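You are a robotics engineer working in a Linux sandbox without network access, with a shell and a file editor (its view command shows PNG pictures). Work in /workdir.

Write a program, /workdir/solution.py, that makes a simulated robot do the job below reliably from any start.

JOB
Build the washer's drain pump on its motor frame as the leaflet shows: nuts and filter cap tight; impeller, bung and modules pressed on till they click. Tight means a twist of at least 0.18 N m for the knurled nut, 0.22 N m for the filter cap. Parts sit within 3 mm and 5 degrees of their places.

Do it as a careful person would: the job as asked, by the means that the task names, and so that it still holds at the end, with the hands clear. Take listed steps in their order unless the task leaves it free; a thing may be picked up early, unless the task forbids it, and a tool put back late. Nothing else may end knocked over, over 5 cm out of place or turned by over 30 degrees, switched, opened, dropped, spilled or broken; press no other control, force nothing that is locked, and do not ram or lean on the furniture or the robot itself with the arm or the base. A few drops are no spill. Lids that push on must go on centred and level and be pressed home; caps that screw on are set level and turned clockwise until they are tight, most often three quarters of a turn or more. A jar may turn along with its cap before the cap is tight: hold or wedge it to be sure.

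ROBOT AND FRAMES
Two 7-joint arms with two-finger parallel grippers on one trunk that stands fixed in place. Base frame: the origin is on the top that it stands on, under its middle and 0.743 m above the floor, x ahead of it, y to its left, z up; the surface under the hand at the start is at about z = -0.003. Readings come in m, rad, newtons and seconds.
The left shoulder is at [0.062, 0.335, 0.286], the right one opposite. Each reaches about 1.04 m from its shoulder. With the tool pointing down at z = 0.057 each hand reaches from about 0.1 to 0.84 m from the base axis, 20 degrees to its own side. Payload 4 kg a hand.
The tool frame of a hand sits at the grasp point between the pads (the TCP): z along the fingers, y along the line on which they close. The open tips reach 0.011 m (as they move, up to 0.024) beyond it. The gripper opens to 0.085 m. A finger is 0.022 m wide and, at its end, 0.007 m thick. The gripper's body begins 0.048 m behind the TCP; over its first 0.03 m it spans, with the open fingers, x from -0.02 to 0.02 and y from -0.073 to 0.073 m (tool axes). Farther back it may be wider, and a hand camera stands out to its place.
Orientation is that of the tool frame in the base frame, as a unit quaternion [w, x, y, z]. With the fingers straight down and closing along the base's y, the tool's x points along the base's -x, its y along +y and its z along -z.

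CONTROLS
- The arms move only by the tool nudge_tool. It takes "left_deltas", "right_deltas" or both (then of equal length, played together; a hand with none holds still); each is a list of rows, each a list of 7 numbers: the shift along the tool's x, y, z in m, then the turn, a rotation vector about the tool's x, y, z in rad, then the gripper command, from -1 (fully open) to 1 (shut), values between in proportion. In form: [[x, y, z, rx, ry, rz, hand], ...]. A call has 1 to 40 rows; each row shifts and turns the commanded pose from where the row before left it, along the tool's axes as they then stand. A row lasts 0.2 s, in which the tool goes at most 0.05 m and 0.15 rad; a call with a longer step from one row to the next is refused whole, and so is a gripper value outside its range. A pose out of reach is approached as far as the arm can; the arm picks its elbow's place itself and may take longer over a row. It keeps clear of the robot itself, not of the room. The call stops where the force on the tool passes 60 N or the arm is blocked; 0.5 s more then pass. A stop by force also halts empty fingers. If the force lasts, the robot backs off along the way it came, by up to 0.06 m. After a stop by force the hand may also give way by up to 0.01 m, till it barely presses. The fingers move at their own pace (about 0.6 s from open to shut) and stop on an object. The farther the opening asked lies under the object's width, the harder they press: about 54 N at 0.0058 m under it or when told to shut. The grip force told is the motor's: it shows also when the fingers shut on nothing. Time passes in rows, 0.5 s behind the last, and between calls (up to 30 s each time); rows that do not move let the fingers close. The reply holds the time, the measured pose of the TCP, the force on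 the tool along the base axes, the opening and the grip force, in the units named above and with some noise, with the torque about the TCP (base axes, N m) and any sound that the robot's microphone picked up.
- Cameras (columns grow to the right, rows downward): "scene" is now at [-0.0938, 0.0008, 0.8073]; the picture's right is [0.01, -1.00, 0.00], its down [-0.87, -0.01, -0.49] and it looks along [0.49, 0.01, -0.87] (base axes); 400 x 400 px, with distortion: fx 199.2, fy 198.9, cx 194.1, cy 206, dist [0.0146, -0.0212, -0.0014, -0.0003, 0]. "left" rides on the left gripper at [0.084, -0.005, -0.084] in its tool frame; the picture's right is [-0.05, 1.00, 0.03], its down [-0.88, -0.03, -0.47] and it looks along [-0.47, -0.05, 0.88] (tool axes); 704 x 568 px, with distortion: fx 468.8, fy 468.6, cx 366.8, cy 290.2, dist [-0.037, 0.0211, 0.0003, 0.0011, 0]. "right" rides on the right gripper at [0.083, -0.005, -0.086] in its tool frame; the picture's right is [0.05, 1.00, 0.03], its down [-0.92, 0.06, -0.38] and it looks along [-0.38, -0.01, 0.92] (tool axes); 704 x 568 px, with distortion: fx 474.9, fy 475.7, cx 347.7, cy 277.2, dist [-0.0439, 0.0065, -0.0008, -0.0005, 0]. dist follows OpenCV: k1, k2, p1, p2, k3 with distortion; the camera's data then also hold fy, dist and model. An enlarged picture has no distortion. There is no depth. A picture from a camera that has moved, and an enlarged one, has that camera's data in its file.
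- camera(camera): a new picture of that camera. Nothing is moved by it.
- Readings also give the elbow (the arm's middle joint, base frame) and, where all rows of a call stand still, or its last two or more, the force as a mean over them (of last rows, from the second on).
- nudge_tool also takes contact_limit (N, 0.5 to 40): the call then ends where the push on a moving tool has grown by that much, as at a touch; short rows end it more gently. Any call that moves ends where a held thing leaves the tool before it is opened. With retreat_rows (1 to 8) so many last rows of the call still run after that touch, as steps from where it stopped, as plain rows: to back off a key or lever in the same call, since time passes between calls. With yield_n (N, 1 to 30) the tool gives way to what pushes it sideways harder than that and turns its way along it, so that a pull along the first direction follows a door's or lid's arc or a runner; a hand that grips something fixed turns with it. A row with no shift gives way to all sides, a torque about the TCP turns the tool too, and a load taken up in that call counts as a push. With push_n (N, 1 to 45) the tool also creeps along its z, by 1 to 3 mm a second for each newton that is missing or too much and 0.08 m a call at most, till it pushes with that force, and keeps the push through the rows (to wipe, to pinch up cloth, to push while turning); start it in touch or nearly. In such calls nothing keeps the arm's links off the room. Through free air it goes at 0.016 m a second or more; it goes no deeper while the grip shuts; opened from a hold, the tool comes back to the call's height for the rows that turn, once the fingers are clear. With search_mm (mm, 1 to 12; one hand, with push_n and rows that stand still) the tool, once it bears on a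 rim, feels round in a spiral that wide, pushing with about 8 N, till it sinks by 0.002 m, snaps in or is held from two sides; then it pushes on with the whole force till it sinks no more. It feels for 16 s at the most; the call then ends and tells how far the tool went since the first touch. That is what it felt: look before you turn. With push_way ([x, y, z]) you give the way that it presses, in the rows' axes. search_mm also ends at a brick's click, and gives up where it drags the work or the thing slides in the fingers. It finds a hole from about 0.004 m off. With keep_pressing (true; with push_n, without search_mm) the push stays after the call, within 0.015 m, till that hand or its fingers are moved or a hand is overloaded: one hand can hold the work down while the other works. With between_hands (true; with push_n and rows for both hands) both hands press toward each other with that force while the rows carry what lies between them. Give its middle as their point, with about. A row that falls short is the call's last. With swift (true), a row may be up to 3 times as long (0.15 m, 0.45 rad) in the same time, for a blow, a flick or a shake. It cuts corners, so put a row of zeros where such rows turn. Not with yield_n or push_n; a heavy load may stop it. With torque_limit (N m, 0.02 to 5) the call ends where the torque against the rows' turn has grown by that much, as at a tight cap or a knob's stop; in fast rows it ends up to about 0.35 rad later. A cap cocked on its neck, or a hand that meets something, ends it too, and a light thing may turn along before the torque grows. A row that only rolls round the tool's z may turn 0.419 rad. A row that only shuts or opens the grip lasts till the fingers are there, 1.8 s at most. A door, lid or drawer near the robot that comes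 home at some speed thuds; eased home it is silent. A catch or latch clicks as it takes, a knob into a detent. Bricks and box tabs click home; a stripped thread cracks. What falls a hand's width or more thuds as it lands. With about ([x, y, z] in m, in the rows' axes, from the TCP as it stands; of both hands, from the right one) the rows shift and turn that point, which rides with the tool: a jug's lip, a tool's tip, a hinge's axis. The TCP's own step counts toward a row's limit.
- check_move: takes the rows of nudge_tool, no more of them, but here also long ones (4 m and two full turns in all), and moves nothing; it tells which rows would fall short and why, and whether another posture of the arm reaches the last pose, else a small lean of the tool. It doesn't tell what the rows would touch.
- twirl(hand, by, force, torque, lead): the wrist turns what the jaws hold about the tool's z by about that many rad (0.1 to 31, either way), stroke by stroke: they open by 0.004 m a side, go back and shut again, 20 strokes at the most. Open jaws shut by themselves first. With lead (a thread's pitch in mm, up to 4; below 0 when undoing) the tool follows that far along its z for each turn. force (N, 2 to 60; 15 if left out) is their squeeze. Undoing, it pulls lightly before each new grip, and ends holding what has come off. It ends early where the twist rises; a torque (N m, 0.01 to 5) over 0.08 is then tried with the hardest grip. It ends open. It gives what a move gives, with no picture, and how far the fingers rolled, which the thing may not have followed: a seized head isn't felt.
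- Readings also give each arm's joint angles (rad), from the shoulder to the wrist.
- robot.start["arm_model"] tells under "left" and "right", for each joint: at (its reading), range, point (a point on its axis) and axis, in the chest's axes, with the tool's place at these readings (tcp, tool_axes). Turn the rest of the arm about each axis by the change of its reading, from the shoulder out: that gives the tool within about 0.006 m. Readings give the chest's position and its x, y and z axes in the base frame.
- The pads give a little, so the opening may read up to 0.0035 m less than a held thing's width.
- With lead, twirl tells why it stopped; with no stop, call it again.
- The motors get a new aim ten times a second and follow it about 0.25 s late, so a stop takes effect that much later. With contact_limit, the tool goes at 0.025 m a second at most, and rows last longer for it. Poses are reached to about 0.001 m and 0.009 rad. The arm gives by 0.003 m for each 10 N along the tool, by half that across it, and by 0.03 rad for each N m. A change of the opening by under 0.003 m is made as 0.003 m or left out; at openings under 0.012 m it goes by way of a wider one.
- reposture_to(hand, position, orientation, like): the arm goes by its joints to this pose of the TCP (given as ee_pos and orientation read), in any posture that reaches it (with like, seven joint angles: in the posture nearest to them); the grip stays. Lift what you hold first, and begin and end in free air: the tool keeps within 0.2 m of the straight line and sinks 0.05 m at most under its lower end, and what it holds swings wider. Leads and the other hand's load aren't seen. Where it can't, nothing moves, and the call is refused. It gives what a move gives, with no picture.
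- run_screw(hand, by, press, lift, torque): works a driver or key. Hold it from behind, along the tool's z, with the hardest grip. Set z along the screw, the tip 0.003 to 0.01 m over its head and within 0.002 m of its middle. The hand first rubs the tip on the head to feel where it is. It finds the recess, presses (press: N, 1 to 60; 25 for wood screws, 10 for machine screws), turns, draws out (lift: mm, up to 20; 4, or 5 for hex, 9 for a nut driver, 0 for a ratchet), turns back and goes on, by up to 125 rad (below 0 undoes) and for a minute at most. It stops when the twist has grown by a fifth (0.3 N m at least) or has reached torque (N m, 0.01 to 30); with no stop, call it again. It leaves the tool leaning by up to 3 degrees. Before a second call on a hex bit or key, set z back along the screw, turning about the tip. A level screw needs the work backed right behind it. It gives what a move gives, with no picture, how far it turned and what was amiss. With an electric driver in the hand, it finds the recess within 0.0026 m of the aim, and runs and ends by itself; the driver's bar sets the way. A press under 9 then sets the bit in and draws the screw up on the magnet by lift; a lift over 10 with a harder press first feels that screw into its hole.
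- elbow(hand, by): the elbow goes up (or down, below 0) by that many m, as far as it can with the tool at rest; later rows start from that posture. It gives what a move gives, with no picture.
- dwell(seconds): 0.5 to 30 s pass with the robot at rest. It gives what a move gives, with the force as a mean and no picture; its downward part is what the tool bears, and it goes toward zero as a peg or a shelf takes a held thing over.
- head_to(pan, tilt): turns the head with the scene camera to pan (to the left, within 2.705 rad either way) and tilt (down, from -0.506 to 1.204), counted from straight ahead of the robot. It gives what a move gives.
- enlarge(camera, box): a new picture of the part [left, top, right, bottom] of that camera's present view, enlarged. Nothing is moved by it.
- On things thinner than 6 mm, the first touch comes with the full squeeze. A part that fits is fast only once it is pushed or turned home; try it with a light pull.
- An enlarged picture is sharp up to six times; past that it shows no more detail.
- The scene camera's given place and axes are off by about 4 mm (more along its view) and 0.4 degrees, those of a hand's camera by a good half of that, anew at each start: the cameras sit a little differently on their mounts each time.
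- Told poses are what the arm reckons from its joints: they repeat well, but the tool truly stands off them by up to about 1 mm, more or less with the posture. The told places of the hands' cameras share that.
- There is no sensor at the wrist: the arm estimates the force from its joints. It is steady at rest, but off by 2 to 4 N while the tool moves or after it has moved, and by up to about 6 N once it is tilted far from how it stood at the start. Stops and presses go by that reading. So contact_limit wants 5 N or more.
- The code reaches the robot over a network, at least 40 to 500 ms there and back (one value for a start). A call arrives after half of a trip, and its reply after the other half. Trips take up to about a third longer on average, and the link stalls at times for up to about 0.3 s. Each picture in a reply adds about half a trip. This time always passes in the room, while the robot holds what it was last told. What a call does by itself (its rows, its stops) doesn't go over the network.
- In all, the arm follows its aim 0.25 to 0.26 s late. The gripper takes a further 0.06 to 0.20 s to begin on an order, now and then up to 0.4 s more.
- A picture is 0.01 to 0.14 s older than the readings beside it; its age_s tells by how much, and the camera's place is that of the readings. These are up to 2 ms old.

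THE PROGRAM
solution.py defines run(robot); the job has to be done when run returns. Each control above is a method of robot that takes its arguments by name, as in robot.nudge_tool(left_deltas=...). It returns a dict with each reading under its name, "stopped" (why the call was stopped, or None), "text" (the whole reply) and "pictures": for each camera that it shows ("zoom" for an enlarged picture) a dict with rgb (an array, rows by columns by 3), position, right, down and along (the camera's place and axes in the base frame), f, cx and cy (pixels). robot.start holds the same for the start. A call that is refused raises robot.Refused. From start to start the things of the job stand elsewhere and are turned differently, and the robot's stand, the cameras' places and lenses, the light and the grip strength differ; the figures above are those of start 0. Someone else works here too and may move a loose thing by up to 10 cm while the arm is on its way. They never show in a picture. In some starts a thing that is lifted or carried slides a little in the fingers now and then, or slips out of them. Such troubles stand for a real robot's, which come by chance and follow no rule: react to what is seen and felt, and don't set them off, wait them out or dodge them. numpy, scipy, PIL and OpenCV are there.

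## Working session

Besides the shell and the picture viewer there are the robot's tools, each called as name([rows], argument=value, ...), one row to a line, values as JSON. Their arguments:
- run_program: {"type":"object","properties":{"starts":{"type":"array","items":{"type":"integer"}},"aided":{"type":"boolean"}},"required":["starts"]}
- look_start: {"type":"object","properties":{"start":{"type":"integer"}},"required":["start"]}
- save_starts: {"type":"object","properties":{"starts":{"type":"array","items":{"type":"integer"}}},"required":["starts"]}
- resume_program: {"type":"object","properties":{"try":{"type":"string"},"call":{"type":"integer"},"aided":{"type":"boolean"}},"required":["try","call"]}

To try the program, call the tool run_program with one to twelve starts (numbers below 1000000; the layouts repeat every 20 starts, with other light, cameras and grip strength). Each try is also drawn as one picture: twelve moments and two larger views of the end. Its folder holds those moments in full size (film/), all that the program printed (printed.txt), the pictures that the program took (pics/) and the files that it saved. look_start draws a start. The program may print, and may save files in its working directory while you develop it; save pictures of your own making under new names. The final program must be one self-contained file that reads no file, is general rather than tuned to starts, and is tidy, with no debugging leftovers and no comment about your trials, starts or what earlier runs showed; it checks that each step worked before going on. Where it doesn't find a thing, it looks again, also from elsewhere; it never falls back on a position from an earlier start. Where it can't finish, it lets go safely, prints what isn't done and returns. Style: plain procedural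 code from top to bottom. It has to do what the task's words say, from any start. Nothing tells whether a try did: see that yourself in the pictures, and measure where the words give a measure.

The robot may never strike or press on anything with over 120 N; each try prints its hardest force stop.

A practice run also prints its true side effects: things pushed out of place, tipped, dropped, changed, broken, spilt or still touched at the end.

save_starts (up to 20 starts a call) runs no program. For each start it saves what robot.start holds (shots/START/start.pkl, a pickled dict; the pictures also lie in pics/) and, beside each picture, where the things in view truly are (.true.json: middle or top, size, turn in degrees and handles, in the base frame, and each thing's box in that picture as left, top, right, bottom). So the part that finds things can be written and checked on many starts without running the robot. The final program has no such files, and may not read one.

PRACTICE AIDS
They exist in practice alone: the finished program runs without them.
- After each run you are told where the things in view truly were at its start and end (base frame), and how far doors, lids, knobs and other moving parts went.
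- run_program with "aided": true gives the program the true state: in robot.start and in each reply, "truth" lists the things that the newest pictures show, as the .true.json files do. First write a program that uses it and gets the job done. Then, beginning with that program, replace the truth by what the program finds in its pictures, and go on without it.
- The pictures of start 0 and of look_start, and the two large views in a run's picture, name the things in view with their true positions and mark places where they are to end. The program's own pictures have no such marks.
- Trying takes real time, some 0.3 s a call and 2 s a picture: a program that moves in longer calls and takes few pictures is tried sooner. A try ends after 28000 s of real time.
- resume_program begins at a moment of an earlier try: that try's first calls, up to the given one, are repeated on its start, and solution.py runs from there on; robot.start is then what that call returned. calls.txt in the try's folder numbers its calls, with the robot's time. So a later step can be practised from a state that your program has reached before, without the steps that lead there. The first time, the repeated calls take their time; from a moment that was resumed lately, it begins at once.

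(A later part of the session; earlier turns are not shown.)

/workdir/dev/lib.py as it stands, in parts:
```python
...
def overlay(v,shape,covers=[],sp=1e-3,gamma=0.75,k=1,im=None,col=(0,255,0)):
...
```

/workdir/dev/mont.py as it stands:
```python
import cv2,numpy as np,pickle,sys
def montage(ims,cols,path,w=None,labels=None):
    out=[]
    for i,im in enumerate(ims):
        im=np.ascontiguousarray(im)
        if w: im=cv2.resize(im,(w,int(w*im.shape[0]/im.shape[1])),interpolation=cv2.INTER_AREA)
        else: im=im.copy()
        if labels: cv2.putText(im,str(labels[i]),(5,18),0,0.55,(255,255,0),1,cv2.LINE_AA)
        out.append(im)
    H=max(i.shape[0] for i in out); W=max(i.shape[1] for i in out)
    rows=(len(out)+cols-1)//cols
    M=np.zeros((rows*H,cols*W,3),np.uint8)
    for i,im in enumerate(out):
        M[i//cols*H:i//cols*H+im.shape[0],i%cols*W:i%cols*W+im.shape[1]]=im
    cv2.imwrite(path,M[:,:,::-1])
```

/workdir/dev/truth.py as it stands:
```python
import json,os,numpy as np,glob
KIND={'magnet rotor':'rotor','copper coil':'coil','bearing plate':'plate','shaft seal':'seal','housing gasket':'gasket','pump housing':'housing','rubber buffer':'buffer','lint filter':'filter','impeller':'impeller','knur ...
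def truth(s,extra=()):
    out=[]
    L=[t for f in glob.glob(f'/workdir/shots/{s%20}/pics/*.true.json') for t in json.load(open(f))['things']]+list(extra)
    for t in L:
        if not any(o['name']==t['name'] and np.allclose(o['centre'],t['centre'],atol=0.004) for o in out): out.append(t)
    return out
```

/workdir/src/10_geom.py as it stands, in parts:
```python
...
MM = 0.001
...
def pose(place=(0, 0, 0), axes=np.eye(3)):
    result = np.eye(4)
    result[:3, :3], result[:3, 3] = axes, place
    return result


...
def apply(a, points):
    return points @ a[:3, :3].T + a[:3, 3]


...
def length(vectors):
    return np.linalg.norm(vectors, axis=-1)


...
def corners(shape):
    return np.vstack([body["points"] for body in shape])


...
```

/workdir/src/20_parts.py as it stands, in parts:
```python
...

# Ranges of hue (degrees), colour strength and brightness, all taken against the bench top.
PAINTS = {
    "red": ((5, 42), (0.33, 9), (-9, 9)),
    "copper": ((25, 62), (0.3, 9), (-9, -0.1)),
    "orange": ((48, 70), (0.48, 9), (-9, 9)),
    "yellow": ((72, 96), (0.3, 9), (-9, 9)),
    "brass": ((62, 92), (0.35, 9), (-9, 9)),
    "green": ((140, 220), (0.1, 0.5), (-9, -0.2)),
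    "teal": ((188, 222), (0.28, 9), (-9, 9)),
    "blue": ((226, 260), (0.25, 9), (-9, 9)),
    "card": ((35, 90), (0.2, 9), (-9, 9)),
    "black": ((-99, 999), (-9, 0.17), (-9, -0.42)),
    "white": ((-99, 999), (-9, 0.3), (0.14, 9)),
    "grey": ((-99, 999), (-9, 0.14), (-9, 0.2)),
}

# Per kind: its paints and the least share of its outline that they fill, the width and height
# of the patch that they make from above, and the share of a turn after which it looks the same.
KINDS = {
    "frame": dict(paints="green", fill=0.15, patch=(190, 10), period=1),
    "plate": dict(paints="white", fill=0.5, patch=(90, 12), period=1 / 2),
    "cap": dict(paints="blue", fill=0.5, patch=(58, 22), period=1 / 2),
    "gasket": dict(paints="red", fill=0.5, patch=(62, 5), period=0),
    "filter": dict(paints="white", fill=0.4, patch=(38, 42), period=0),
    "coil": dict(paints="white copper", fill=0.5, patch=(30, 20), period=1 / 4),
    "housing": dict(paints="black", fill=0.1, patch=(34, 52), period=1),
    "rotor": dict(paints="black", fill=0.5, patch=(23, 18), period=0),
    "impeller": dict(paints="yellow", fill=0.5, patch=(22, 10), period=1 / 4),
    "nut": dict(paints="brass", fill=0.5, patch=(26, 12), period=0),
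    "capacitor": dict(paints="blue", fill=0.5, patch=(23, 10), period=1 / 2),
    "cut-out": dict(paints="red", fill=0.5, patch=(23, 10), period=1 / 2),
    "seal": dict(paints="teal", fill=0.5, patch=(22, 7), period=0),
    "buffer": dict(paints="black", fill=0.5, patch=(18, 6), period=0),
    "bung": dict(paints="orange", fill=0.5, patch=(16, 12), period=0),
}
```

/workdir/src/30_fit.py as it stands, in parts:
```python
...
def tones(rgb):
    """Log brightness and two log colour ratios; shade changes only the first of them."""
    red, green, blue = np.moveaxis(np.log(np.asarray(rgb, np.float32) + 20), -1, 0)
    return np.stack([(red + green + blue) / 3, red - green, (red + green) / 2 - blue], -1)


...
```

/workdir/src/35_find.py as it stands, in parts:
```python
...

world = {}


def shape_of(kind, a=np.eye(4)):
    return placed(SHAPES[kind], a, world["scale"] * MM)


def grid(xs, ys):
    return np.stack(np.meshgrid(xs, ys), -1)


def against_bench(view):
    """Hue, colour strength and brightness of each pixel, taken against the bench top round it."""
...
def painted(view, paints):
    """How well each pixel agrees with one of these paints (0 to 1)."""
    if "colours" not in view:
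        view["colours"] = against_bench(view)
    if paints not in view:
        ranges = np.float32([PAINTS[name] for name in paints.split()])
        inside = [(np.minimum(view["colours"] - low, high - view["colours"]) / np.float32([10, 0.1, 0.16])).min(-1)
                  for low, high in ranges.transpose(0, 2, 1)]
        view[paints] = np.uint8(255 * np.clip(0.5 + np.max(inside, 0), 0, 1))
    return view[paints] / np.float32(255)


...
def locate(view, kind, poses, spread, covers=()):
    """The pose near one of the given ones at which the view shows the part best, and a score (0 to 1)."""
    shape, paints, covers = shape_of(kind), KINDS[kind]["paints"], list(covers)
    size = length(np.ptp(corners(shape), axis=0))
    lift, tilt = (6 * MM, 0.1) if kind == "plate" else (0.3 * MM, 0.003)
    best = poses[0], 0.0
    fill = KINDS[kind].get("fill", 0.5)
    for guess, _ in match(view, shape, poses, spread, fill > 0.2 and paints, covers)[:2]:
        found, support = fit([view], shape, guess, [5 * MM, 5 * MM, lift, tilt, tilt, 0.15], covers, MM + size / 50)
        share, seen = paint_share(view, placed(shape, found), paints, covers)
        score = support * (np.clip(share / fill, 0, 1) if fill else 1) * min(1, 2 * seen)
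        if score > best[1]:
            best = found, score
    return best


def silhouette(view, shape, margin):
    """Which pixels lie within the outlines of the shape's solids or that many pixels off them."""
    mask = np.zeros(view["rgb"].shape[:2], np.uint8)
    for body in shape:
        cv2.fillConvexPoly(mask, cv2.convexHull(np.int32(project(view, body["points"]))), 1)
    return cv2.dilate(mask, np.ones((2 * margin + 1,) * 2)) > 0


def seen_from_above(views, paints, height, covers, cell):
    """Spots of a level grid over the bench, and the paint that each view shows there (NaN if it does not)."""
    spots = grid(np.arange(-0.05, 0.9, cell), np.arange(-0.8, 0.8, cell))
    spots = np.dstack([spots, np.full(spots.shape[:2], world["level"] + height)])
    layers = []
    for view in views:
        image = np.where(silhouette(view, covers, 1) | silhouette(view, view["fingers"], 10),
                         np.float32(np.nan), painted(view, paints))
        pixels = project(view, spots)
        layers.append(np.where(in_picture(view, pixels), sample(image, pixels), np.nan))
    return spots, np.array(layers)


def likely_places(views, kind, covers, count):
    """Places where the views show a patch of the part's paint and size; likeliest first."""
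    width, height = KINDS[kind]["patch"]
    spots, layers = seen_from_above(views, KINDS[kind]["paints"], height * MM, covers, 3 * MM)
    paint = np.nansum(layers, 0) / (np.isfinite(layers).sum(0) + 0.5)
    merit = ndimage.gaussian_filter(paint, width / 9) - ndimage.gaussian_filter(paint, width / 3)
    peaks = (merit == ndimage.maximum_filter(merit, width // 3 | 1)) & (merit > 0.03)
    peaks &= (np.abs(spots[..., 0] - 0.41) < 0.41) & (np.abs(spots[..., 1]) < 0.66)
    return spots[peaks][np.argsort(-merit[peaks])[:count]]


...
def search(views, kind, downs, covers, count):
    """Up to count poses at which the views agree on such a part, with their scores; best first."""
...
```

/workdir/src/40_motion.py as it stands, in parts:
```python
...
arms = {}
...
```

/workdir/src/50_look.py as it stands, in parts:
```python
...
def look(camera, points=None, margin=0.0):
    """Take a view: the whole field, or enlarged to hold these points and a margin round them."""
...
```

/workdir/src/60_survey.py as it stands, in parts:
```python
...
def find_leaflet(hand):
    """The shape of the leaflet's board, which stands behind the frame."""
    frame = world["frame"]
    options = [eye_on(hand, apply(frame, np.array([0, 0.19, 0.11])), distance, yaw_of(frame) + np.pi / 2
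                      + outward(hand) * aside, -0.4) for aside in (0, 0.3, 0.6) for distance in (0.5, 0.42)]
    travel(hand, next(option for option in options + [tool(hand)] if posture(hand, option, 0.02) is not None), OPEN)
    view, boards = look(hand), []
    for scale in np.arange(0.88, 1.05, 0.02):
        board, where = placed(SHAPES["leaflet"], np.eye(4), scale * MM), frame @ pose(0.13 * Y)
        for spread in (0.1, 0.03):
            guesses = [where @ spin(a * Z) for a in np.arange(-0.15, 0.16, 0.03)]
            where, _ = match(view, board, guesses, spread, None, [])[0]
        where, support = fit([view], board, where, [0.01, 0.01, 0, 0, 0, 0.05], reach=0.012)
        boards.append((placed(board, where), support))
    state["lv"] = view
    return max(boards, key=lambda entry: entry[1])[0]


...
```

```bash
cd /workdir && cut -c1-420 $(ls -d runs/*_start0 | tail -1)/notes.txt | sed 's/  */ /g'
```

```text
[2 4s] P [ 0.26 -0.59 0.35] w 0.552 mine [-1.09 0.29 0. 1.45 -0.18 1.75 2.66] real [-1.71 0.43 -0.94 1.44 0.06 1.73 2.33] gap 0.9 0.003
[2 4s] {'stopped': None, 'text': 'every row is in reach', 'every row is in reach': ''}
[4 12s] P [0.41 0.47 0.3 ] w 0.269 mine [ 0.35 -0.01 0. 2.45 1.38 0.95 -2.28] real [ 0.62 -0.02 0.27 2.46 1.39 0.96 -2.29] gap 0.7 0.003
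[6 18s] P [0.42 0.03 0.2 ] w 0.607 mine [0.81 0.73 0. 1.22 0.19 1.55 0.48] real [ 0.62 0.77 -0.39 1.2 0.41 1.61 0.3 ] gap 1.4 0.004
[8 23s] P [0.28 0.12 0.2 ] w 0.382 mine [ 0.76 0.14 0. 2.09 -0. 0.91 -1.6 ] real [ 0.74 0.14 -0.02 2.09 0.01 0.91 -1.61] gap 0.9 0.002
[10 28s] P [ 0.22 -0.02 0.2 ] w 0.344 mine [ 0.94 0.12 0. 2.22 -0.48 0.52 1.01] real [ 0.47 0.16 -0.52 2.2 -0.31 0.5 0.84] gap 1.0 0.005
[12 32s] P [0.27 0.14 0.2 ] w 0.436 mine [ 0.56 0.34 0. 1.9 -0.17 1.26 -0.35] real [ 0.48 0.35 -0.1 1.9 -0.15 1.26 -0.39] gap 0.5 0.004
[14 36s] P [0.47 0.34 0.3 ] w 0.524 mine [-0.04 0.27 0. 1.57 -0. 1.31 2.47] real [-0.3 0.29 -0.35 1.56 0.1 1.31 2.37] gap 0.5 0.008
[16 40s] P [ 0.46 -0.02 0.2 ] w 0.459 mine [ 0.64 0.4 0. 1.82 -0.27 0.56 0.57] real [ 0.53 0.41 -0.15 1.82 -0.13 0.55 0.45] gap 2.1 0.006
[18 44s] P [0.41 0.33 0.3 ] w 0.418 mine [ 0.34 0.01 0. 1.96 0.43 1.09 -1.46] real [ 0.66 -0. 0.32 1.97 0.43 1.09 -1.45] gap 0.9 0.006
[20 50s] P [0.59 0.28 0.3 ] w 0.541 mine [-0.41 0.62 0. 1.49 -1. 1.42 2.12] real [-0.48 0.62 -0.12 1.49 -0.94 1.37 2.08] gap 1.3 0.005
[22 53s] P [0.61 0.4 0.3 ] w 0.643 mine [-0.13 0.62 0. 1.01 -0. 1.51 0.91] real [ 0.01 0.62 0.31 1.02 -0.18 1.52 1.03] gap 2.3 0.002
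[24 58s] P [ 0.26 -0.2 0.2 ] w 0.552 mine [ 0.99 0.59 0. 1.48 -0.46 0.98 1.47] real [ 0.84 0.62 -0.26 1.47 -0.27 0.93 1.33] gap 3.8 0.003
[26 65s] P [0.53 0.38 0.3 ] w 0.581 mine [ 0.12 0.48 0. 1.33 0.38 1.47 -1.96] real [ 0.73 0.64 1.11 1.36 -0.17 1.42 -1.48] gap 0.5 0.007
[28 70s] P [0.48 0.36 0.3 ] w 0.532 mine [-0.08 0.29 0. 1.54 -0. 1.31 0.31] real [ 0.3 0.31 0.52 1.55 -0.15 1.33 0.47] gap 0.6 0.005
[30 73s] P [0.19 0.14 0.2 ] w 0.404 mine [ 0.87 0.27 0. 2.02 -0.08 1.25 -0.16] real [ 0.98 0.27 0.14 2.02 -0.11 1.26 -0.12] gap 1.3 0.004
[32 77s] P [ 0.45 -0.18 0.2 ] w 0.639 mine [ 0.73 0.81 0. 1.05 -0.42 1.2 1.46] real [ 0.64 0.82 -0.21 1.05 -0.26 1.17 1.37] gap 1.1 0.009
[34 81s] P [0.65 0.38 0.3 ] w 0.674 mine [-0.08 0.73 0. 0.82 -0. 1.6 0.8 ] real [ 0.02 0.72 0.27 0.83 -0.17 1.6 0.9 ] gap 2.6 0.008
[36 85s] P [ 0.6 -0.16 0.3 ] w 0.684 mine [ 0.66 0.79 0. 0.77 -0.18 1.22 0.47] real [ 0.69 0.8 0.09 0.76 -0.24 1.24 0.49] gap 2.5 0.008
[38 88s] P [0.33 0.02 0.2 ] w 0.466 mine [ 0.86 0.35 0. 1.8 -0. 0.99 1.08] real [ 0.8 0.35 -0.08 1.81 0.03 0.98 1.06] gap 1.4 0.011
[40 92s] P [0.21 0.08 0.2 ] w 0.417 mine [ 0.74 0.3 0. 1.97 -0.3 1.18 -0.62] real [ 0.97 0.3 0.28 1.97 -0.36 1.22 -0.54] gap 1.3 0.008
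[42 97s] P [ 0.35 -0.13 0.2 ] w 0.589 mine [ 1. 0.63 0. 1.31 -0. 1.19 1.31] real [ 0.9 0.65 -0.17 1.3 0.11 1.2 1.23] gap 1.2 0.004
[44 101s] P [0.33 0.31 0.3 ] w 0.420 mine [ 0.08 -0.07 0. 1.95 -0. 1.26 2.1 ] real [ 0.09 -0.08 0.01 1.96 0. 1.26 2.09] gap 1.7 0.002
[46 104s] P [0.62 0.24 0.3 ] w 0.595 mine [-0.05 0.52 0. 1.26 -0.4 1.25 1.35] real [ 0.05 0.52 0.17 1.26 -0.49 1.28 1.41] gap 1.0 0.003
[48 109s] P [0.31 0.18 0.2 ] w 0.348 mine [ 0.12 0.14 0. 2.19 -0.48 0.96 -1.04] real [ 0.54 0.14 0.47 2.21 -0.55 0.99 -0.95] gap 1.0 0.007
[50 115s] P [0.33 0.09 0.2 ] w 0.421 mine [ 0.72 0.24 0. 1.96 -0. 0.94 1.38] real [ 0.63 0.25 -0.11 1.95 0.03 0.95 1.34] gap 0.4 0.007
[52 118s] P [0.37 0.21 0.2 ] w 0.482 mine [0.53 0.44 0. 1.74 0.19 1.32 0.4 ] real [0.69 0.45 0.24 1.75 0.11 1.31 0.5 ] gap 0.7 0.001
[54 125s] P [0.32 0.11 0.2 ] w 0.296 mine [ 0.61 -0.01 0. 2.36 -0.21 0.4 -2.74] real [ 1.13 -0.03 0.51 2.38 -0.18 0.4 -2.77] gap 1.1 0.006
[56 130s] P [0.29 0.2 0.2 ] w 0.344 mine [ 0.5 0.04 0. 2.21 -0. 0.89 -0.32] real [ 1.02 0.03 0.54 2.22 -0.02 0.9 -0.29] gap 1.0 0.005
[58 133s] P [0.56 0.35 0.3 ] w 0.600 mine [0.18 0.53 0. 1.24 0.39 1.47 1.27] real [0.43 0.55 0.43 1.26 0.18 1.43 1.44] gap 0.4 0.004
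[60 140s] P [0.4 0.35 0.3 ] w 0.471 mine [-0.06 0.11 0. 1.77 -0. 1.26 -1.79] real [ 1.03 0.21 1.32 1.8 -0.21 1.29 -1.52] gap 0.5 0.005
[62 142s] P [0.56 0.17 0.3 ] w 0.618 mine [ 0.31 0.54 0. 1.16 -0. 1.45 -1.25] real [ 0.74 0.62 0.84 1.17 -0.45 1.53 -0.92] gap 1.1 0.006
[64 148s] P [0.68 0.24 0.3 ] w 0.686 mine [0.34 0.81 0. 0.74 0.4 1.59 1.6 ] real [0.45 0.81 0.34 0.75 0.15 1.56 1.71] gap 1.9 0.007
[66 152s] P [0.29 0.08 0.2 ] w 0.313 mine [ 1.07 0.04 0. 2.32 0.51 0.53 -1.11] real [ 1.88 0.03 0.83 2.35 0.49 0.5 -1.06] gap 3.5 0.011
[68 159s] P [0.22 0.49 0.3 ] w 0.478 mine [-1.24 0.49 0. 1.74 -0.34 1.87 2.82] real [-1.01 0.5 0.34 1.75 -0.37 1.92 2.97] gap 1.4 0.006
[70 162s] P [0.46 0.36 0.3 ] w 0.581 mine [-0.25 0.48 0. 1.32 -0.21 1.67 2.59] real [-0.37 0.5 -0.2 1.32 -0.14 1.66 2.51] gap 1.0 0.004
[72 168s] P [0.32 0.13 0.2 ] w 0.398 mine [ 0.64 0.19 0. 2.03 -0. 0.92 -1.44] real [ 0.79 0.18 0.17 2.04 -0.04 0.93 -1.4 ] gap 0.4 0.003
[74 172s] P [0.44 0.07 0.2 ] w 0.510 mine [ 0.6 0.45 0. 1.63 -0. 1.05 0.71] real [ 0.45 0.46 -0.21 1.63 0.11 1.05 0.62] gap 0.8 0.007
[76 175s] P [0.46 0.4 0.3 ] w 0.520 mine [-0.18 0.26 0. 1.58 -0. 1.3 1.86] real [-0.31 0.26 -0.17 1.58 0.04 1.3 1.81] gap 2.1 0.006
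[78 182s] P [0.27 0.35 0.3 ] w 0.389 mine [-0.58 -0.09 0. 2.05 -0.34 1.41 -0.9 ] real [-0.39 -0.1 0.18 2.06 -0.33 1.41 -0.93] gap 1.0 0.002
[80 185s] P [0.42 0.23 0.2 ] w 0.520 mine [ 0.16 0.53 0. 1.59 -0.14 1.4 -0.32] real [ 0.04 0.55 -0.19 1.58 -0.07 1.4 -0.4 ] gap 1.5 0.006
[82 188s] P [0.42 0.12 0.2 ] w 0.477 mine [ 0.53 0.38 0. 1.76 -0. 1.01 -0.26] real [ 0.3 0.4 -0.3 1.75 0.13 1.01 -0.39] gap 1.0 0.005
[84 192s] P [0.58 0.27 0.3 ] w 0.438 mine [-0.4 0.4 0. 1.88 -1.22 1.07 2.14] real [-1.04 0.6 -0.97 1.86 -0.76 0.66 1.79] gap 1.8 0.004
[86 196s] P [0.49 0.22 0.3 ] w 0.628 mine [ 0.14 0.62 0. 1.1 -0.14 1.8 -0.36] real [ 0.03 0.63 -0.22 1.09 -0.04 1.79 -0.46] gap 0.5 0.002
[88 199s] P [0.36 0.28 0.3 ] w 0.442 mine [ 0.16 0.01 0. 1.88 -0. 1.26 -1.15] real [ 0.07 0.01 -0.09 1.88 -0. 1.26 -1.14] gap 0.8 0.003
[90 203s] P [0.35 0.12 0.2 ] w 0.420 mine [ 0.62 0.24 0. 1.96 -0. 0.94 0.11] real [ 0.28 0.27 -0.41 1.95 0.13 0.95 -0.03] gap 1.3 0.004
[92 207s] P [0.62 0.09 0.3 ] w 0.532 mine [ 0.82 0.59 0. 1.55 1.17 1.1 -1.97] real [ 0.93 0.59 0.17 1.55 1.07 1.03 -1.92] gap 0.9 0.006
```

```bash
cd /workdir && python - <<'EOF'
s=open('src/20_parts.py').read()
s=s[:s.index("# Per kind")]+'''# Per kind: its paints and the share of its outline that they fill, the width and height of the
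# patch that they make from above, the share of a turn after which it looks the same (0 if it is
# round), and which of its own directions may point down when it lies on the bench.
KINDS = {
    "frame": dict(paints="green", fill=0.15, patch=(190, 10), period=1, downs=[-Z]),
    "plate": dict(paints="white", fill=0.5, patch=(90, 12), period=1 / 2, downs=[-Z]),
    "cap": dict(paints="blue", fill=0.6, patch=(58, 22), period=1 / 2, downs=[-Z, X, Y]),
    "gasket": dict(paints="red", fill=0.6, patch=(80, 5), period=0, downs=[-Z]),
    "filter": dict(paints="white", fill=0.3, patch=(38, 42), period=0, downs=[-Z, Y]),
    "coil": dict(paints="white copper", fill=0.5, patch=(30, 20), period=1 / 4, downs=[-Z, Y]),
    "housing": dict(paints="black", fill=0, patch=(34, 52), period=1, downs=[-Z]),
    "rotor": dict(paints="black", fill=0.45, patch=(23, 18), period=0, downs=[-Z, Y]),
    "impeller": dict(paints="yellow", fill=0.55, patch=(22, 10), period=1 / 4, downs=[-Z, Z]),
    "nut": dict(paints="brass", fill=0.5, patch=(26, 12), period=0, downs=[-Z, Z, Y]),
    "capacitor": dict(paints="blue", fill=0.6, patch=(23, 10), period=1 / 2, downs=[Y, X, -Z]),
    "cut-out": dict(paints="red", fill=0.6, patch=(23, 10), period=1 / 2, downs=[Y, X, -Z]),
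    "seal": dict(paints="teal", fill=0.6, patch=(22, 7), period=0, downs=[-Z, Y]),
    "buffer": dict(paints="black", fill=0.45, patch=(18, 6), period=0, downs=[-Z, Y]),
    "bung": dict(paints="orange", fill=0.6, patch=(16, 12), period=0, downs=[-Z, Y]),
}
PAIRS = ("coil", "buffer", "nut")


'''
open('src/20_parts.py','w').write(s)
s=open('src/35_find.py').read()
s=s.replace('''    spots = grid(np.arange(-0.05, 0.9, cell), np.arange(-0.8, 0.8, cell))
''','''    spots = CORNER + grid(np.arange(0, 0.96 - MM, cell), np.arange(0, 1.68 - MM, cell))
''').replace("world = {}\n","CORNER = np.array([-0.06, -0.84])\nworld = {}\n")
open('src/35_find.py','w').write(s)
EOF
cat > src/37_map.py <<'EOF'
# ---------------------------------------------------------------- what is in the way
# The bench is mapped as heights over its top, on a grid of 2 mm.

CELL = 2 * MM


def carton_heights(views, covers):
    """Heights of cartons and other things of card or wood: as high as all views have that paint."""
    for view in views:
        card = cv2.morphologyEx(np.uint8(painted(view, "card") > 0.5), cv2.MORPH_OPEN, np.ones((3, 3)))
        closed = ndimage.binary_fill_holes(cv2.morphologyEx(card, cv2.MORPH_CLOSE, np.ones((151, 151))))
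        labels = closed & (painted(view, "white") > 0.5)
        card = ndimage.binary_fill_holes(cv2.morphologyEx(card | labels, cv2.MORPH_CLOSE, np.ones((9, 9))))
        view["carton"] = np.uint8(255 * card)
    standing, heights = True, 0
    for height in np.r_[0.007, 0.02:0.24:0.015]:
        _, layers = seen_from_above(views, "carton", height, covers, 2 * CELL)
        standing = standing & ~(layers < 0.5).any(0) & ((layers > 0.5).sum(0) > (height < 0.01))
        heights = np.where(standing, max(height + 0.015 * (height > 0.01), 0.013), heights)
    heights = cv2.morphologyEx(np.float32(heights), cv2.MORPH_OPEN, np.ones((2, 2)))
    tall = cv2.morphologyEx(heights * (heights > 0.04), cv2.MORPH_CLOSE, np.ones((9, 9)))
    heights = np.maximum(heights, cv2.dilate(tall, np.ones((9, 9))) * ((heights > 0) | (tall > 0)))
    return cv2.resize(heights, None, fx=2, fy=2, interpolation=cv2.INTER_NEAREST)


def height_map(shape):
    """The cartons' heights with the solids of a shape added."""
    heights = world["cartons"].copy()
    for body in shape:
        cells = cv2.convexHull(np.int32((body["points"][:, :2] - CORNER) / CELL + 0.5))
        left, top = np.maximum(cells.min((0, 1)), 0)
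        window = heights[top:cells[..., 1].max() + 1, left:cells[..., 0].max() + 1]
        np.maximum(window, cv2.fillConvexPoly(np.zeros_like(window), cells - np.int32([left, top]),
                                              body["points"][:, 2].max() - world["level"]), out=window)
    return heights


EOF
cat > dev/t6.py <<'EOF'
exec(open('/workdir/dev/lib.py').read())
ims=[]
for run in sys.argv[1:]:
    s=int(run.split('start')[1])
    D=pickle.load(open(f'runs/{run}/shots.pkl','rb')); arms.update(D['arms']); world.update(D['world'])
    V=D['sweep']
    for v in V: v['tones']=cv2.GaussianBlur(tones(v['rgb']),(0,0),0.8); v['eye']=v['tool']@arms[v['hand']]['mount']@arms[v['hand']]['trim']
    ex=[t for f in glob.glob(f'shots/{s%20+20}/pics/*.true.json') for t in json.load(open(f))['things']]
    T=truth(s,ex); covers=shape_of('frame',world['frame'])+world['leaflet']; t0=time.time(); out=[]
    for kind in list(KINDS)[1:]:
        n=1+(kind in PAIRS); r=search(V,kind,KINDS[kind]['downs'][:1],covers,n)
        tr=np.array([t['centre'][:2] for t in T if KIND.get(t['name'])==kind]).reshape(-1,2)
        e=[f"{sc:.2f}"+('' if len(tr) and length(tr-apply(w,corners(shape_of(kind))[:,2].max()/2*Z)[:2]).min()<0.004 else '!') for w,sc in r[:n+1]]
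        out.append(kind[:4]+':'+','.join(e))
        for w,sc in r[:n]: covers=covers+shape_of(kind,w)
    t1=time.time(); world['cartons']=carton_heights(V,covers)
    print(s,*out,f'{t1-t0:.0f}s {time.time()-t1:.0f}s')
    H=height_map(covers); ims.append(cv2.applyColorMap(np.uint8(np.clip(np.sqrt(H/0.27),0,1)*255),cv2.COLORMAP_TURBO)[::-1,:,::-1])
    if 'lv' in D: v=D['lv'][0]; ims[-1]=np.vstack([ims[-1],cv2.resize(overlay(v,world['leaflet'],sp=4e-3),(480,389))])
montage(ims,7,'tmp/a.png',280)
EOF
python dev/t6.py 011_start20 011_start22 011_start24 011_start25 011_start26 011_start28 011_start29
```

```text
20 plat:0.50!,0.49! cap:0.69 gask:1.00 filt:0.66!,0.38! coil:0.79,0.78,0.59! hous:0.60,0.34! roto:0.90 impe:0.88,0.34! nut:0.72,0.57,0.42! capa:0.75 cut-:0.70 seal:0.65 buff:0.99,0.99 bung:0.99 54s 2s
22 plat:0.95,0.51! cap:0.84 gask:0.54 filt:0.91 coil:0.82,0.76,0.38! hous:0.58 roto:0.87 impe:0.93,0.36! nut:0.64,0.57,0.36! capa:0.94 cut-:0.86 seal:0.92 buff:0.99,0.99 bung:0.99 38s 2s
24 plat:0.86,0.59! cap:0.78 gask:1.00 filt:0.93 coil:0.92,0.87,0.53! hous:0.71 roto:0.90 impe:0.91 nut:0.83,0.77,0.32! capa:0.90 cut-:0.97 seal:0.99 buff:0.99,0.99 bung:0.96! 21s 2s
25 plat:0.92,0.51! cap:0.82 gask:0.99 filt:0.90 coil:0.86!,0.70!,0.49! hous:0.51 roto:0.86! impe:0.85 nut:0.74!,0.63,0.32! capa:0.95 cut-:0.93 seal:0.98! buff:0.99!,0.99! bung:0.59,0.30! 40s 2s
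26 plat:0.94,0.56! cap:0.86 gask:0.99 filt:0.87 coil:0.88,0.83 hous:0.74 roto:0.83 impe:0.86,0.33! nut:0.72,0.61,0.37! capa:0.73 cut-:0.88 seal:0.96 buff:0.98,0.90! bung:0.98 24s 2s
28 plat:0.87,0.52! cap:0.82 gask:0.99 filt:0.80 coil:0.91,0.85,0.47! hous:0.56,0.25! roto:0.80 impe:0.86,0.33! nut:0.58,0.57,0.38! capa:0.89 cut-:0.86 seal:0.99 buff:0.99!,0.99! bung:0.92 38s 2s
29 plat:0.88,0.63! cap:0.80 gask:1.00 filt:0.96 coil:0.89,0.80,0.50! hous:0.66,0.34! roto:0.82 impe:0.89,0.38! nut:0.55,0.53,0.23! capa:0.80 cut-:0.83 seal:0.95 buff:0.99,0.99 bung:0.83 44s 2s
```

View /workdir/tmp/a.png

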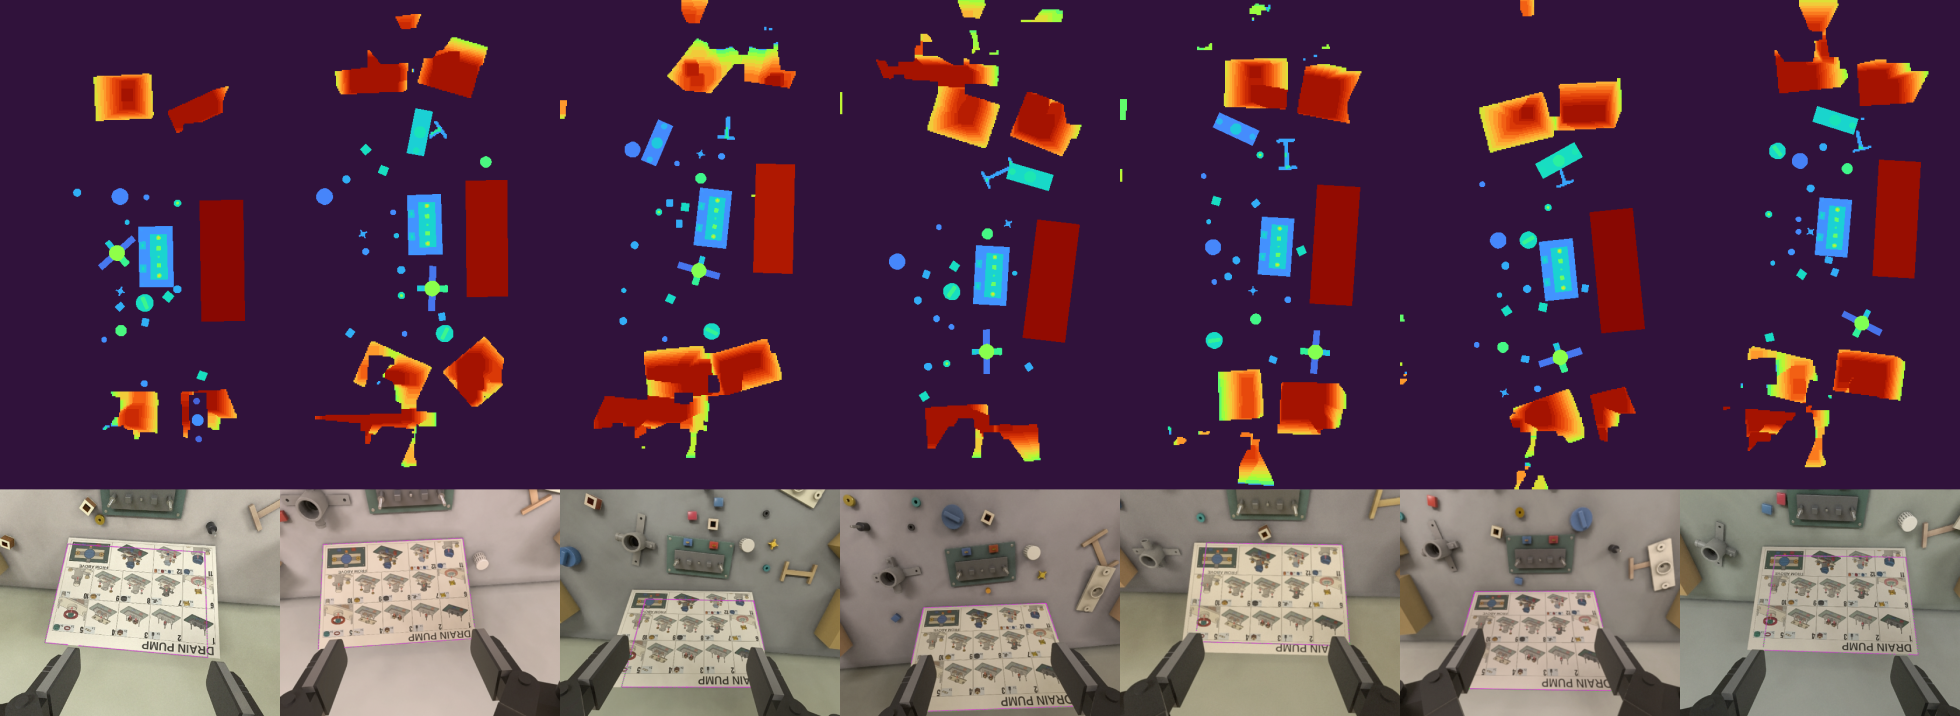

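```bash
cd /workdir && cat > dev/t7.py <<'EOF'
exec(open('/workdir/dev/lib.py').read())
ims=[]
for run,idx in (('011_start20',(2,5,4)),('011_start22',(8,11,5))):
    D=pickle.load(open(f'runs/{run}/shots.pkl','rb')); arms.update(D['arms']); world.update(D['world'])
    V=D['sweep']
    for v in V: v['tones']=cv2.GaussianBlur(tones(v['rgb']),(0,0),0.8); v['eye']=v['tool']@arms[v['hand']]['mount']@arms[v['hand']]['trim']
    carton_heights(V,[])
    for i in idx:
        v=V[i]; ims+=[v['rgb'],np.dstack([v['carton'],v['white'],v['card']])]
montage(ims,4,'tmp/a.png',440)
EOF
python dev/t7.py
```

```text
(no output)
```

View /workdir/tmp/a.png

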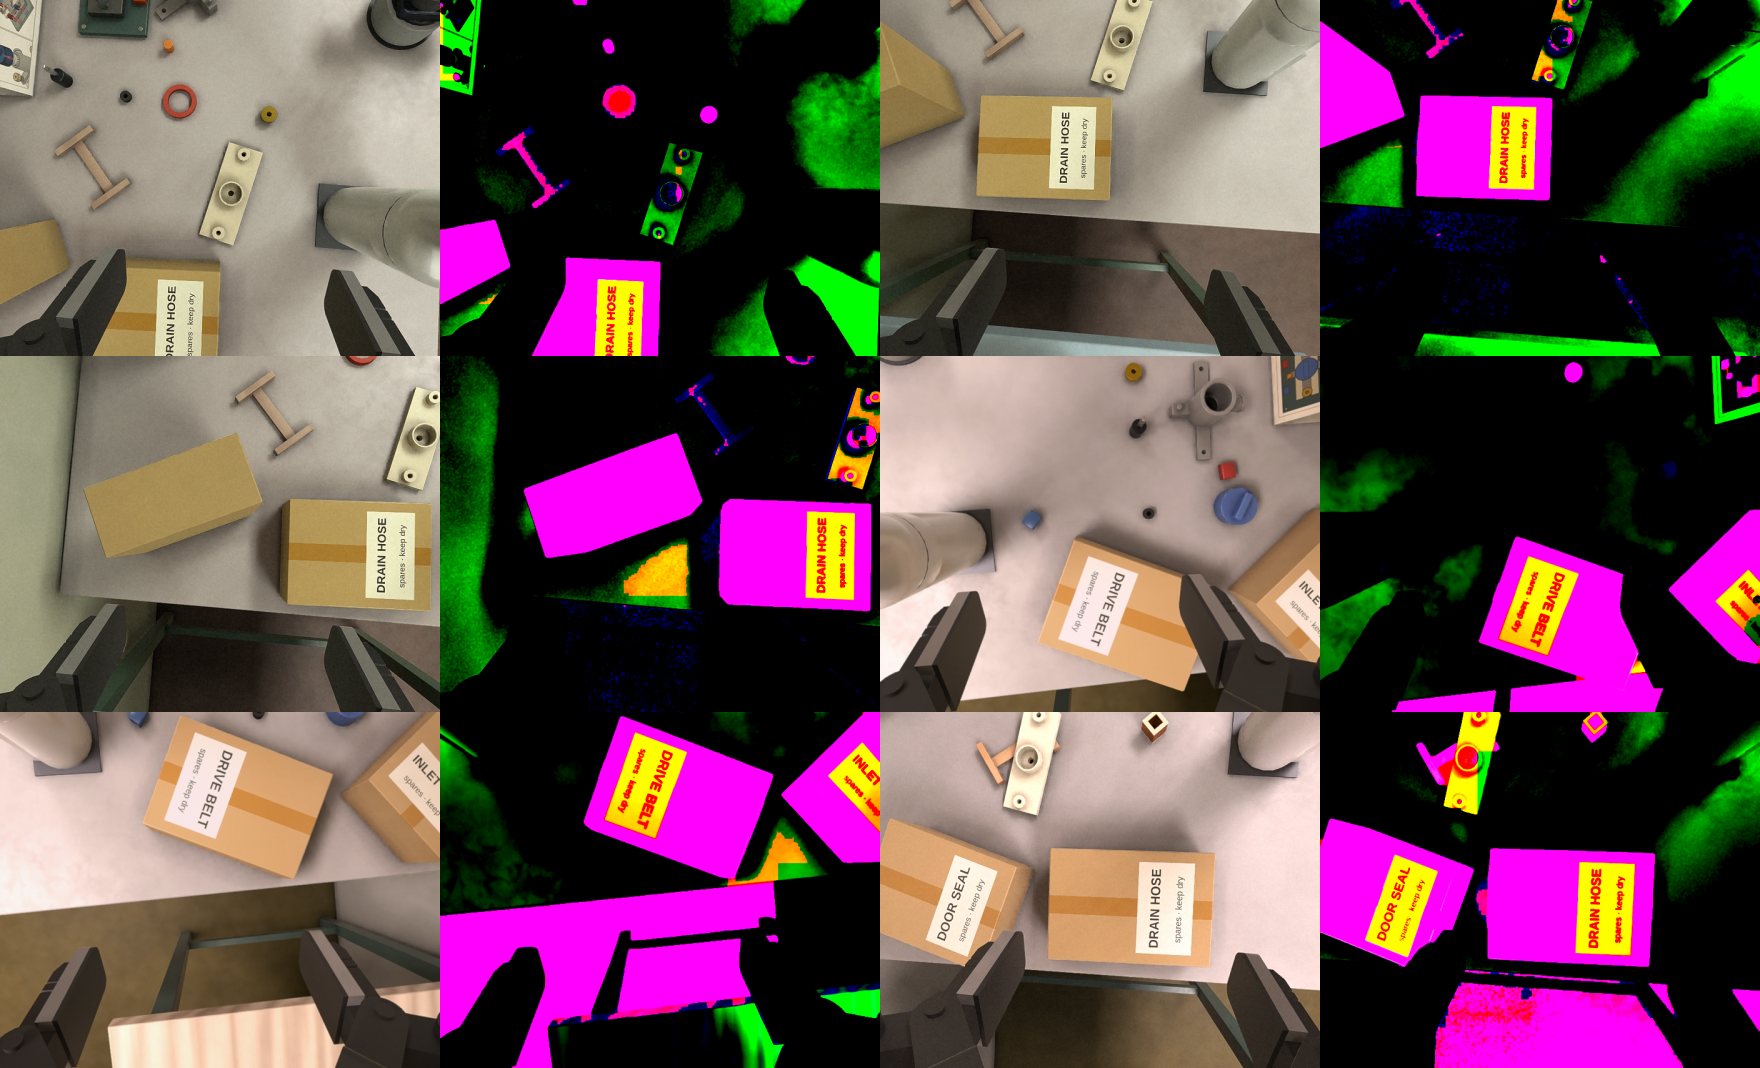

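```bash
cd /workdir && python - <<'EOF'
import re
s=open('src/20_parts.py').read()
a=s.index("# Ranges of hue")
s=s[:a]+'''# Ranges of hue (degrees), colour strength and brightness, all taken against the bench top.
ANY = (-999, 999)
PAINTS = {
    "red": ((5, 42), (0.33, 9), ANY),
    "copper": ((25, 62), (0.3, 9), (-9, -0.1)),
    "orange": ((46, 72), (0.45, 9), ANY),
    "yellow": ((70, 96), (0.3, 9), ANY),
    "brass": ((60, 94), (0.3, 9), ANY),
    "green": ((140, 220), (0.1, 0.5), (-9, -0.2)),
    "teal": ((188, 222), (0.28, 9), ANY),
    "blue": ((226, 262), (0.25, 9), ANY),
    "card": ((30, 95), (0.2, 9), ANY),
    "wood": ((15, 95), (0.11, 0.7), (-0.14, 9)),
    "cream": ((40, 130), (0.09, 0.35), (0, 9)),
    "white": (ANY, (-9, 0.3), (0.14, 9)),
    "black": (ANY, (-9, 0.17), (-9, -0.42)),
}

# Per kind: its paints, how far its edges count without them, the width and height of the patch
# that it makes from above, the share of a turn after which it looks the same (0 if it is round),
# and which of its own directions may point down when it lies on the bench.
KINDS = {
    "frame": dict(paints="green", plain=0.6, patch=(190, 10), period=1, downs=[-Z]),
    "cap": dict(paints="blue", plain=0, patch=(58, 22), period=1 / 2, downs=[-Z, X, Y]),
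    "gasket": dict(paints="red", plain=0, patch=(80, 5), period=0, downs=[-Z]),
    "capacitor": dict(paints="blue", plain=0, patch=(23, 10), period=1 / 2, downs=[Y, X, -Z]),
    "cut-out": dict(paints="red", plain=0, patch=(23, 10), period=1 / 2, downs=[Y, X, -Z]),
    "seal": dict(paints="teal", plain=0, patch=(22, 7), period=0, downs=[-Z, Y]),
    "bung": dict(paints="orange", plain=0.1, patch=(16, 12), period=0, downs=[-Z, Y]),
    "impeller": dict(paints="yellow", plain=0.2, patch=(22, 10), period=1 / 4, downs=[-Z, Z]),
    "nut": dict(paints="brass", plain=0.2, patch=(26, 12), period=0, downs=[-Z, Z, Y]),
    "coil": dict(paints="copper cream white", plain=0.4, patch=(30, 20), period=1 / 4, downs=[-Z, Y]),
    "plate": dict(paints="cream white", plain=0.7, patch=(100, 12), period=1 / 2, downs=[-Z]),
    "filter": dict(paints="white", plain=0.8, patch=(38, 36), period=0, downs=[-Z, Y]),
    "rotor": dict(paints="black", plain=0.2, patch=(23, 18), period=0, downs=[-Z, Y]),
    "buffer": dict(paints="black", plain=0.2, patch=(18, 6), period=0, downs=[-Z, Y]),
    "housing": dict(paints="black", plain=1.1, patch=(44, 50), period=1, downs=[-Z]),
}
PAIRS = ("coil", "buffer", "nut")


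'''
open('src/20_parts.py','w').write(s)
s=open('src/35_find.py').read()
s=s.replace('''    fill = KINDS[kind].get("fill", 0.5)
''','').replace("fill > 0.2 and paints","plain < 0.5 and paints").replace("(np.clip(share / fill, 0, 1) if fill else 1)","np.clip(plain + 1.7 * share, 0, 1)")
s=s.replace('''shape, paints, covers = shape_of(kind), KINDS[kind]["paints"], list(covers)''','''shape, paints, plain, covers = shape_of(kind), KINDS[kind]["paints"], KINDS[kind]["plain"], list(covers)''')
s=s.replace('''        view["colours"] = against_bench(view)
''','''        view["colours"] = against_bench(view)
        detail = length(view["tones"] - cv2.GaussianBlur(view["tones"], (0, 0), 1.5))
        view["detail"] = np.uint8(255 * np.clip(cv2.blur(detail, (5, 5)) / 0.02 - 0.4, 0, 1))
''')
s=s.replace('''    spots, layers = seen_from_above(views, KINDS[kind]["paints"], height * MM, covers, 3 * MM)
    paint = np.nansum(layers, 0) / (np.isfinite(layers).sum(0) + 0.5)
    merit = ndimage.gaussian_filter(paint, width / 9) - ndimage.gaussian_filter(paint, width / 3)
    peaks = (merit == ndimage.maximum_filter(merit, width // 3 | 1)) & (merit > 0.03)
''','''    paint = 0
    for paints, weight in ((KINDS[kind]["paints"], 1), ("detail", KINDS[kind]["plain"] ** 2)):
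        spots, layers = seen_from_above(views, paints, height * MM, covers)
        paint += weight * np.nansum(layers, 0) / (np.isfinite(layers).sum(0) + 0.5)
    paint *= world["cartons"] < 0.04
    merit = ndimage.gaussian_filter(paint, width / 12) - ndimage.gaussian_filter(paint, width / 4)
    peaks = (merit == ndimage.maximum_filter(merit, width // 4 | 1)) & (merit > 0.03)
''')
s=s.replace("def seen_from_above(views, paints, height, covers, cell):","def seen_from_above(views, paints, height, covers):")
s=s.replace("grid(np.arange(0, 0.96 - MM, cell), np.arange(0, 1.68 - MM, cell))","4 * MM * (grid(range(240), range(420)) + 0.25)").replace("a level grid over","a level 4 mm grid over")
s=s.replace("silhouette(view, covers, 1)","silhouette(view, covers, 3)").replace("world = {}\n",'world = dict(level=0.0, scale=0.96, cartons=np.zeros((420, 240), np.float32))\n')
open('src/35_find.py','w').write(s)
s=open('src/37_map.py').read()
a=s.index("def carton_heights")
s=s[:a]+'''def carton_heights(views, covers):
    """Heights of the cartons: they stand as high as all views show card, or labels within card."""
    for view in views:
        card = cv2.morphologyEx(np.uint8(painted(view, "card") > 0.5), cv2.MORPH_OPEN, np.ones((3, 3)))
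        regions, _ = ndimage.label(~(cv2.dilate(card, np.ones((5, 5))) > 0) & ~silhouette(view, view["fingers"], 8))
        view["carton"] = cv2.erode(np.uint8(255 * ((np.bincount(regions.ravel()) < 28000)[regions] | (regions == 0))),
                                   np.ones((5, 5)))
    standing, heights = True, np.float32(0)
    for height in np.arange(0.003, 0.23, 0.015):
        _, layers = seen_from_above(views, "carton", height, covers)
        standing = standing & ~(layers < 0.5).any(0) & ((layers > 0.5).sum(0) > 1)
        heights = heights + np.float32(0.015) * standing
    heights = cv2.morphologyEx(heights, cv2.MORPH_CLOSE, np.ones((5, 5)))
    cores = cv2.morphologyEx(np.uint8(heights > 0.04), cv2.MORPH_OPEN, np.ones((9, 9)))
    return cv2.dilate(heights, np.ones((5, 5))) * (heights > 0) * cv2.dilate(cores, np.ones((9, 9)))


def wood_heights(views, covers):
    """Heights of the flat wooden things on the bench."""
    _, layers = seen_from_above(views, "wood", 0.011, covers)
    regions, _ = ndimage.label(np.nansum(layers, 0) > 0.5 * (np.isfinite(layers).sum(0) + 0.5))
    return np.float32(0.012) * ((np.bincount(regions.ravel()) > 12)[regions] & (regions > 0))


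def height_map(shape):
    """The heights of cartons and wood with the solids of a shape added."""
    heights = cv2.resize(world["cartons"], None, fx=2, fy=2, interpolation=cv2.INTER_NEAREST)
    for body in shape:
        outline = cv2.convexHull(np.int32((body["points"][:, :2] - CORNER) / CELL + 0.5))
        cells = cv2.findNonZero(cv2.fillConvexPoly(np.zeros(heights.shape, np.uint8), outline, 1))
        if cells is not None:
            (columns, rows), roof = cells[:, 0].T, body["planes"][body["planes"][:, 2] > 0.1]
            tops = (-((CORNER + CELL * cells[:, 0]) @ roof[:, :2].T + roof[:, 3]) / roof[:, 2]).min(1)
            heights[rows, columns] = np.maximum(heights[rows, columns], tops - world["level"])
    return heights


'''
open('src/37_map.py','w').write(s)
s=open('src/60_survey.py').read()
s=s.replace('''    view, boards = look(hand), []
''','''    return board_in(look(hand), frame)


def board_in(view, frame):
    blank = cv2.morphologyEx(view["rgb"], cv2.MORPH_CLOSE, cv2.getStructuringElement(cv2.MORPH_ELLIPSE, (25, 25)))
    view, boards = dict(view, tones=cv2.GaussianBlur(tones(blank), (0, 0), 0.8)), []
''')
open('src/60_survey.py','w').write(s)
s=open('dev/t6.py').read()
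s=s.replace("T=truth(s,ex); covers=","world['leaflet']=board_in(D['lv'][0],world['frame']); T=truth(s,ex); covers=").replace("t0=time.time(); out=[]","t0=time.time(); out=[]; world['cartons']=carton_heights(V,covers)").replace("t1=time.time(); world['cartons']=carton_heights(V,covers)","t1=time.time(); world['cartons']=np.maximum(world['cartons'],wood_heights(V,covers))")
s=s.replace("    V=D['sweep']\n","    V=D['sweep']\n    if s in(20,25): arms['right']['trim']=pose(-(D['wleft']['level']-D['wright']['level'])*arms['right']['mount'][2,:3])@arms['right']['trim']\n")
open('dev/t6.py','w').write(s)
EOF
python dev/t6.py 011_start20 011_start22 011_start24 011_start25 011_start26 011_start28 011_start29
```

```text
20 cap:0.83 gask:1.00 capa:0.87 cut-:0.80 seal:0.79 bung:0.99 impe:0.89,0.41! nut:0.73,0.62,0.36! coil:0.84,0.82,0.37! plat:0.83,0.60! filt:0.74 roto:0.90 buff:0.99,0.99 hous:0.60,0.41! 50s 0s
22 cap:0.84 gask:0.55 capa:0.94 cut-:0.86 seal:0.92 bung:0.99 impe:0.93,0.36! nut:0.66,0.64,0.21! coil:0.84,0.80,0.35! plat:0.94 filt:0.92 roto:0.88 buff:0.99,0.99 hous:0.57 42s 0s
24 cap:0.78 gask:1.00 capa:0.90 cut-:0.97 seal:0.99 bung:0.96! impe:0.91 nut:0.83,0.76,0.40! coil:0.92,0.87 plat:0.87,0.54! filt:0.96 roto:0.90 buff:0.99,0.99 hous:0.71 19s 0s
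25 cap:0.84 gask:0.99 capa:0.82 cut-:0.91 seal:0.98! bung:0.69,0.20! impe:0.85,0.31! nut:0.69,0.59,0.30! coil:0.86,0.86!,0.32! plat:0.92 filt:0.89 roto:0.85 buff:0.98!,0.98 hous:0.51 40s 0s
26 cap:0.86 gask:0.99 capa:0.73 cut-:0.88 seal:0.96 bung:0.98 impe:0.86 nut:0.73,0.61,0.28! coil:0.88,0.83 plat:0.94,0.56! filt:0.87 roto:0.83 buff:0.98,0.93! hous:0.74 21s 0s
28 cap:0.82 gask:0.99 capa:0.89 cut-:0.86 seal:0.99 bung:0.92 impe:0.86,0.36! nut:0.58,0.57,0.35! coil:0.91,0.85 plat:0.87 filt:0.80 roto:0.80 buff:0.99!,0.99! hous:0.56,0.25! 39s 0s
29 cap:0.80 gask:1.00 capa:0.80 cut-:0.83 seal:0.95 bung:0.83 impe:0.89,0.40! nut:0.54,0.54,0.28! coil:0.89,0.80,0.46! plat:0.88,0.54! filt:0.96 roto:0.82 buff:0.99,0.99 hous:0.66,0.33! 43s 0s
```

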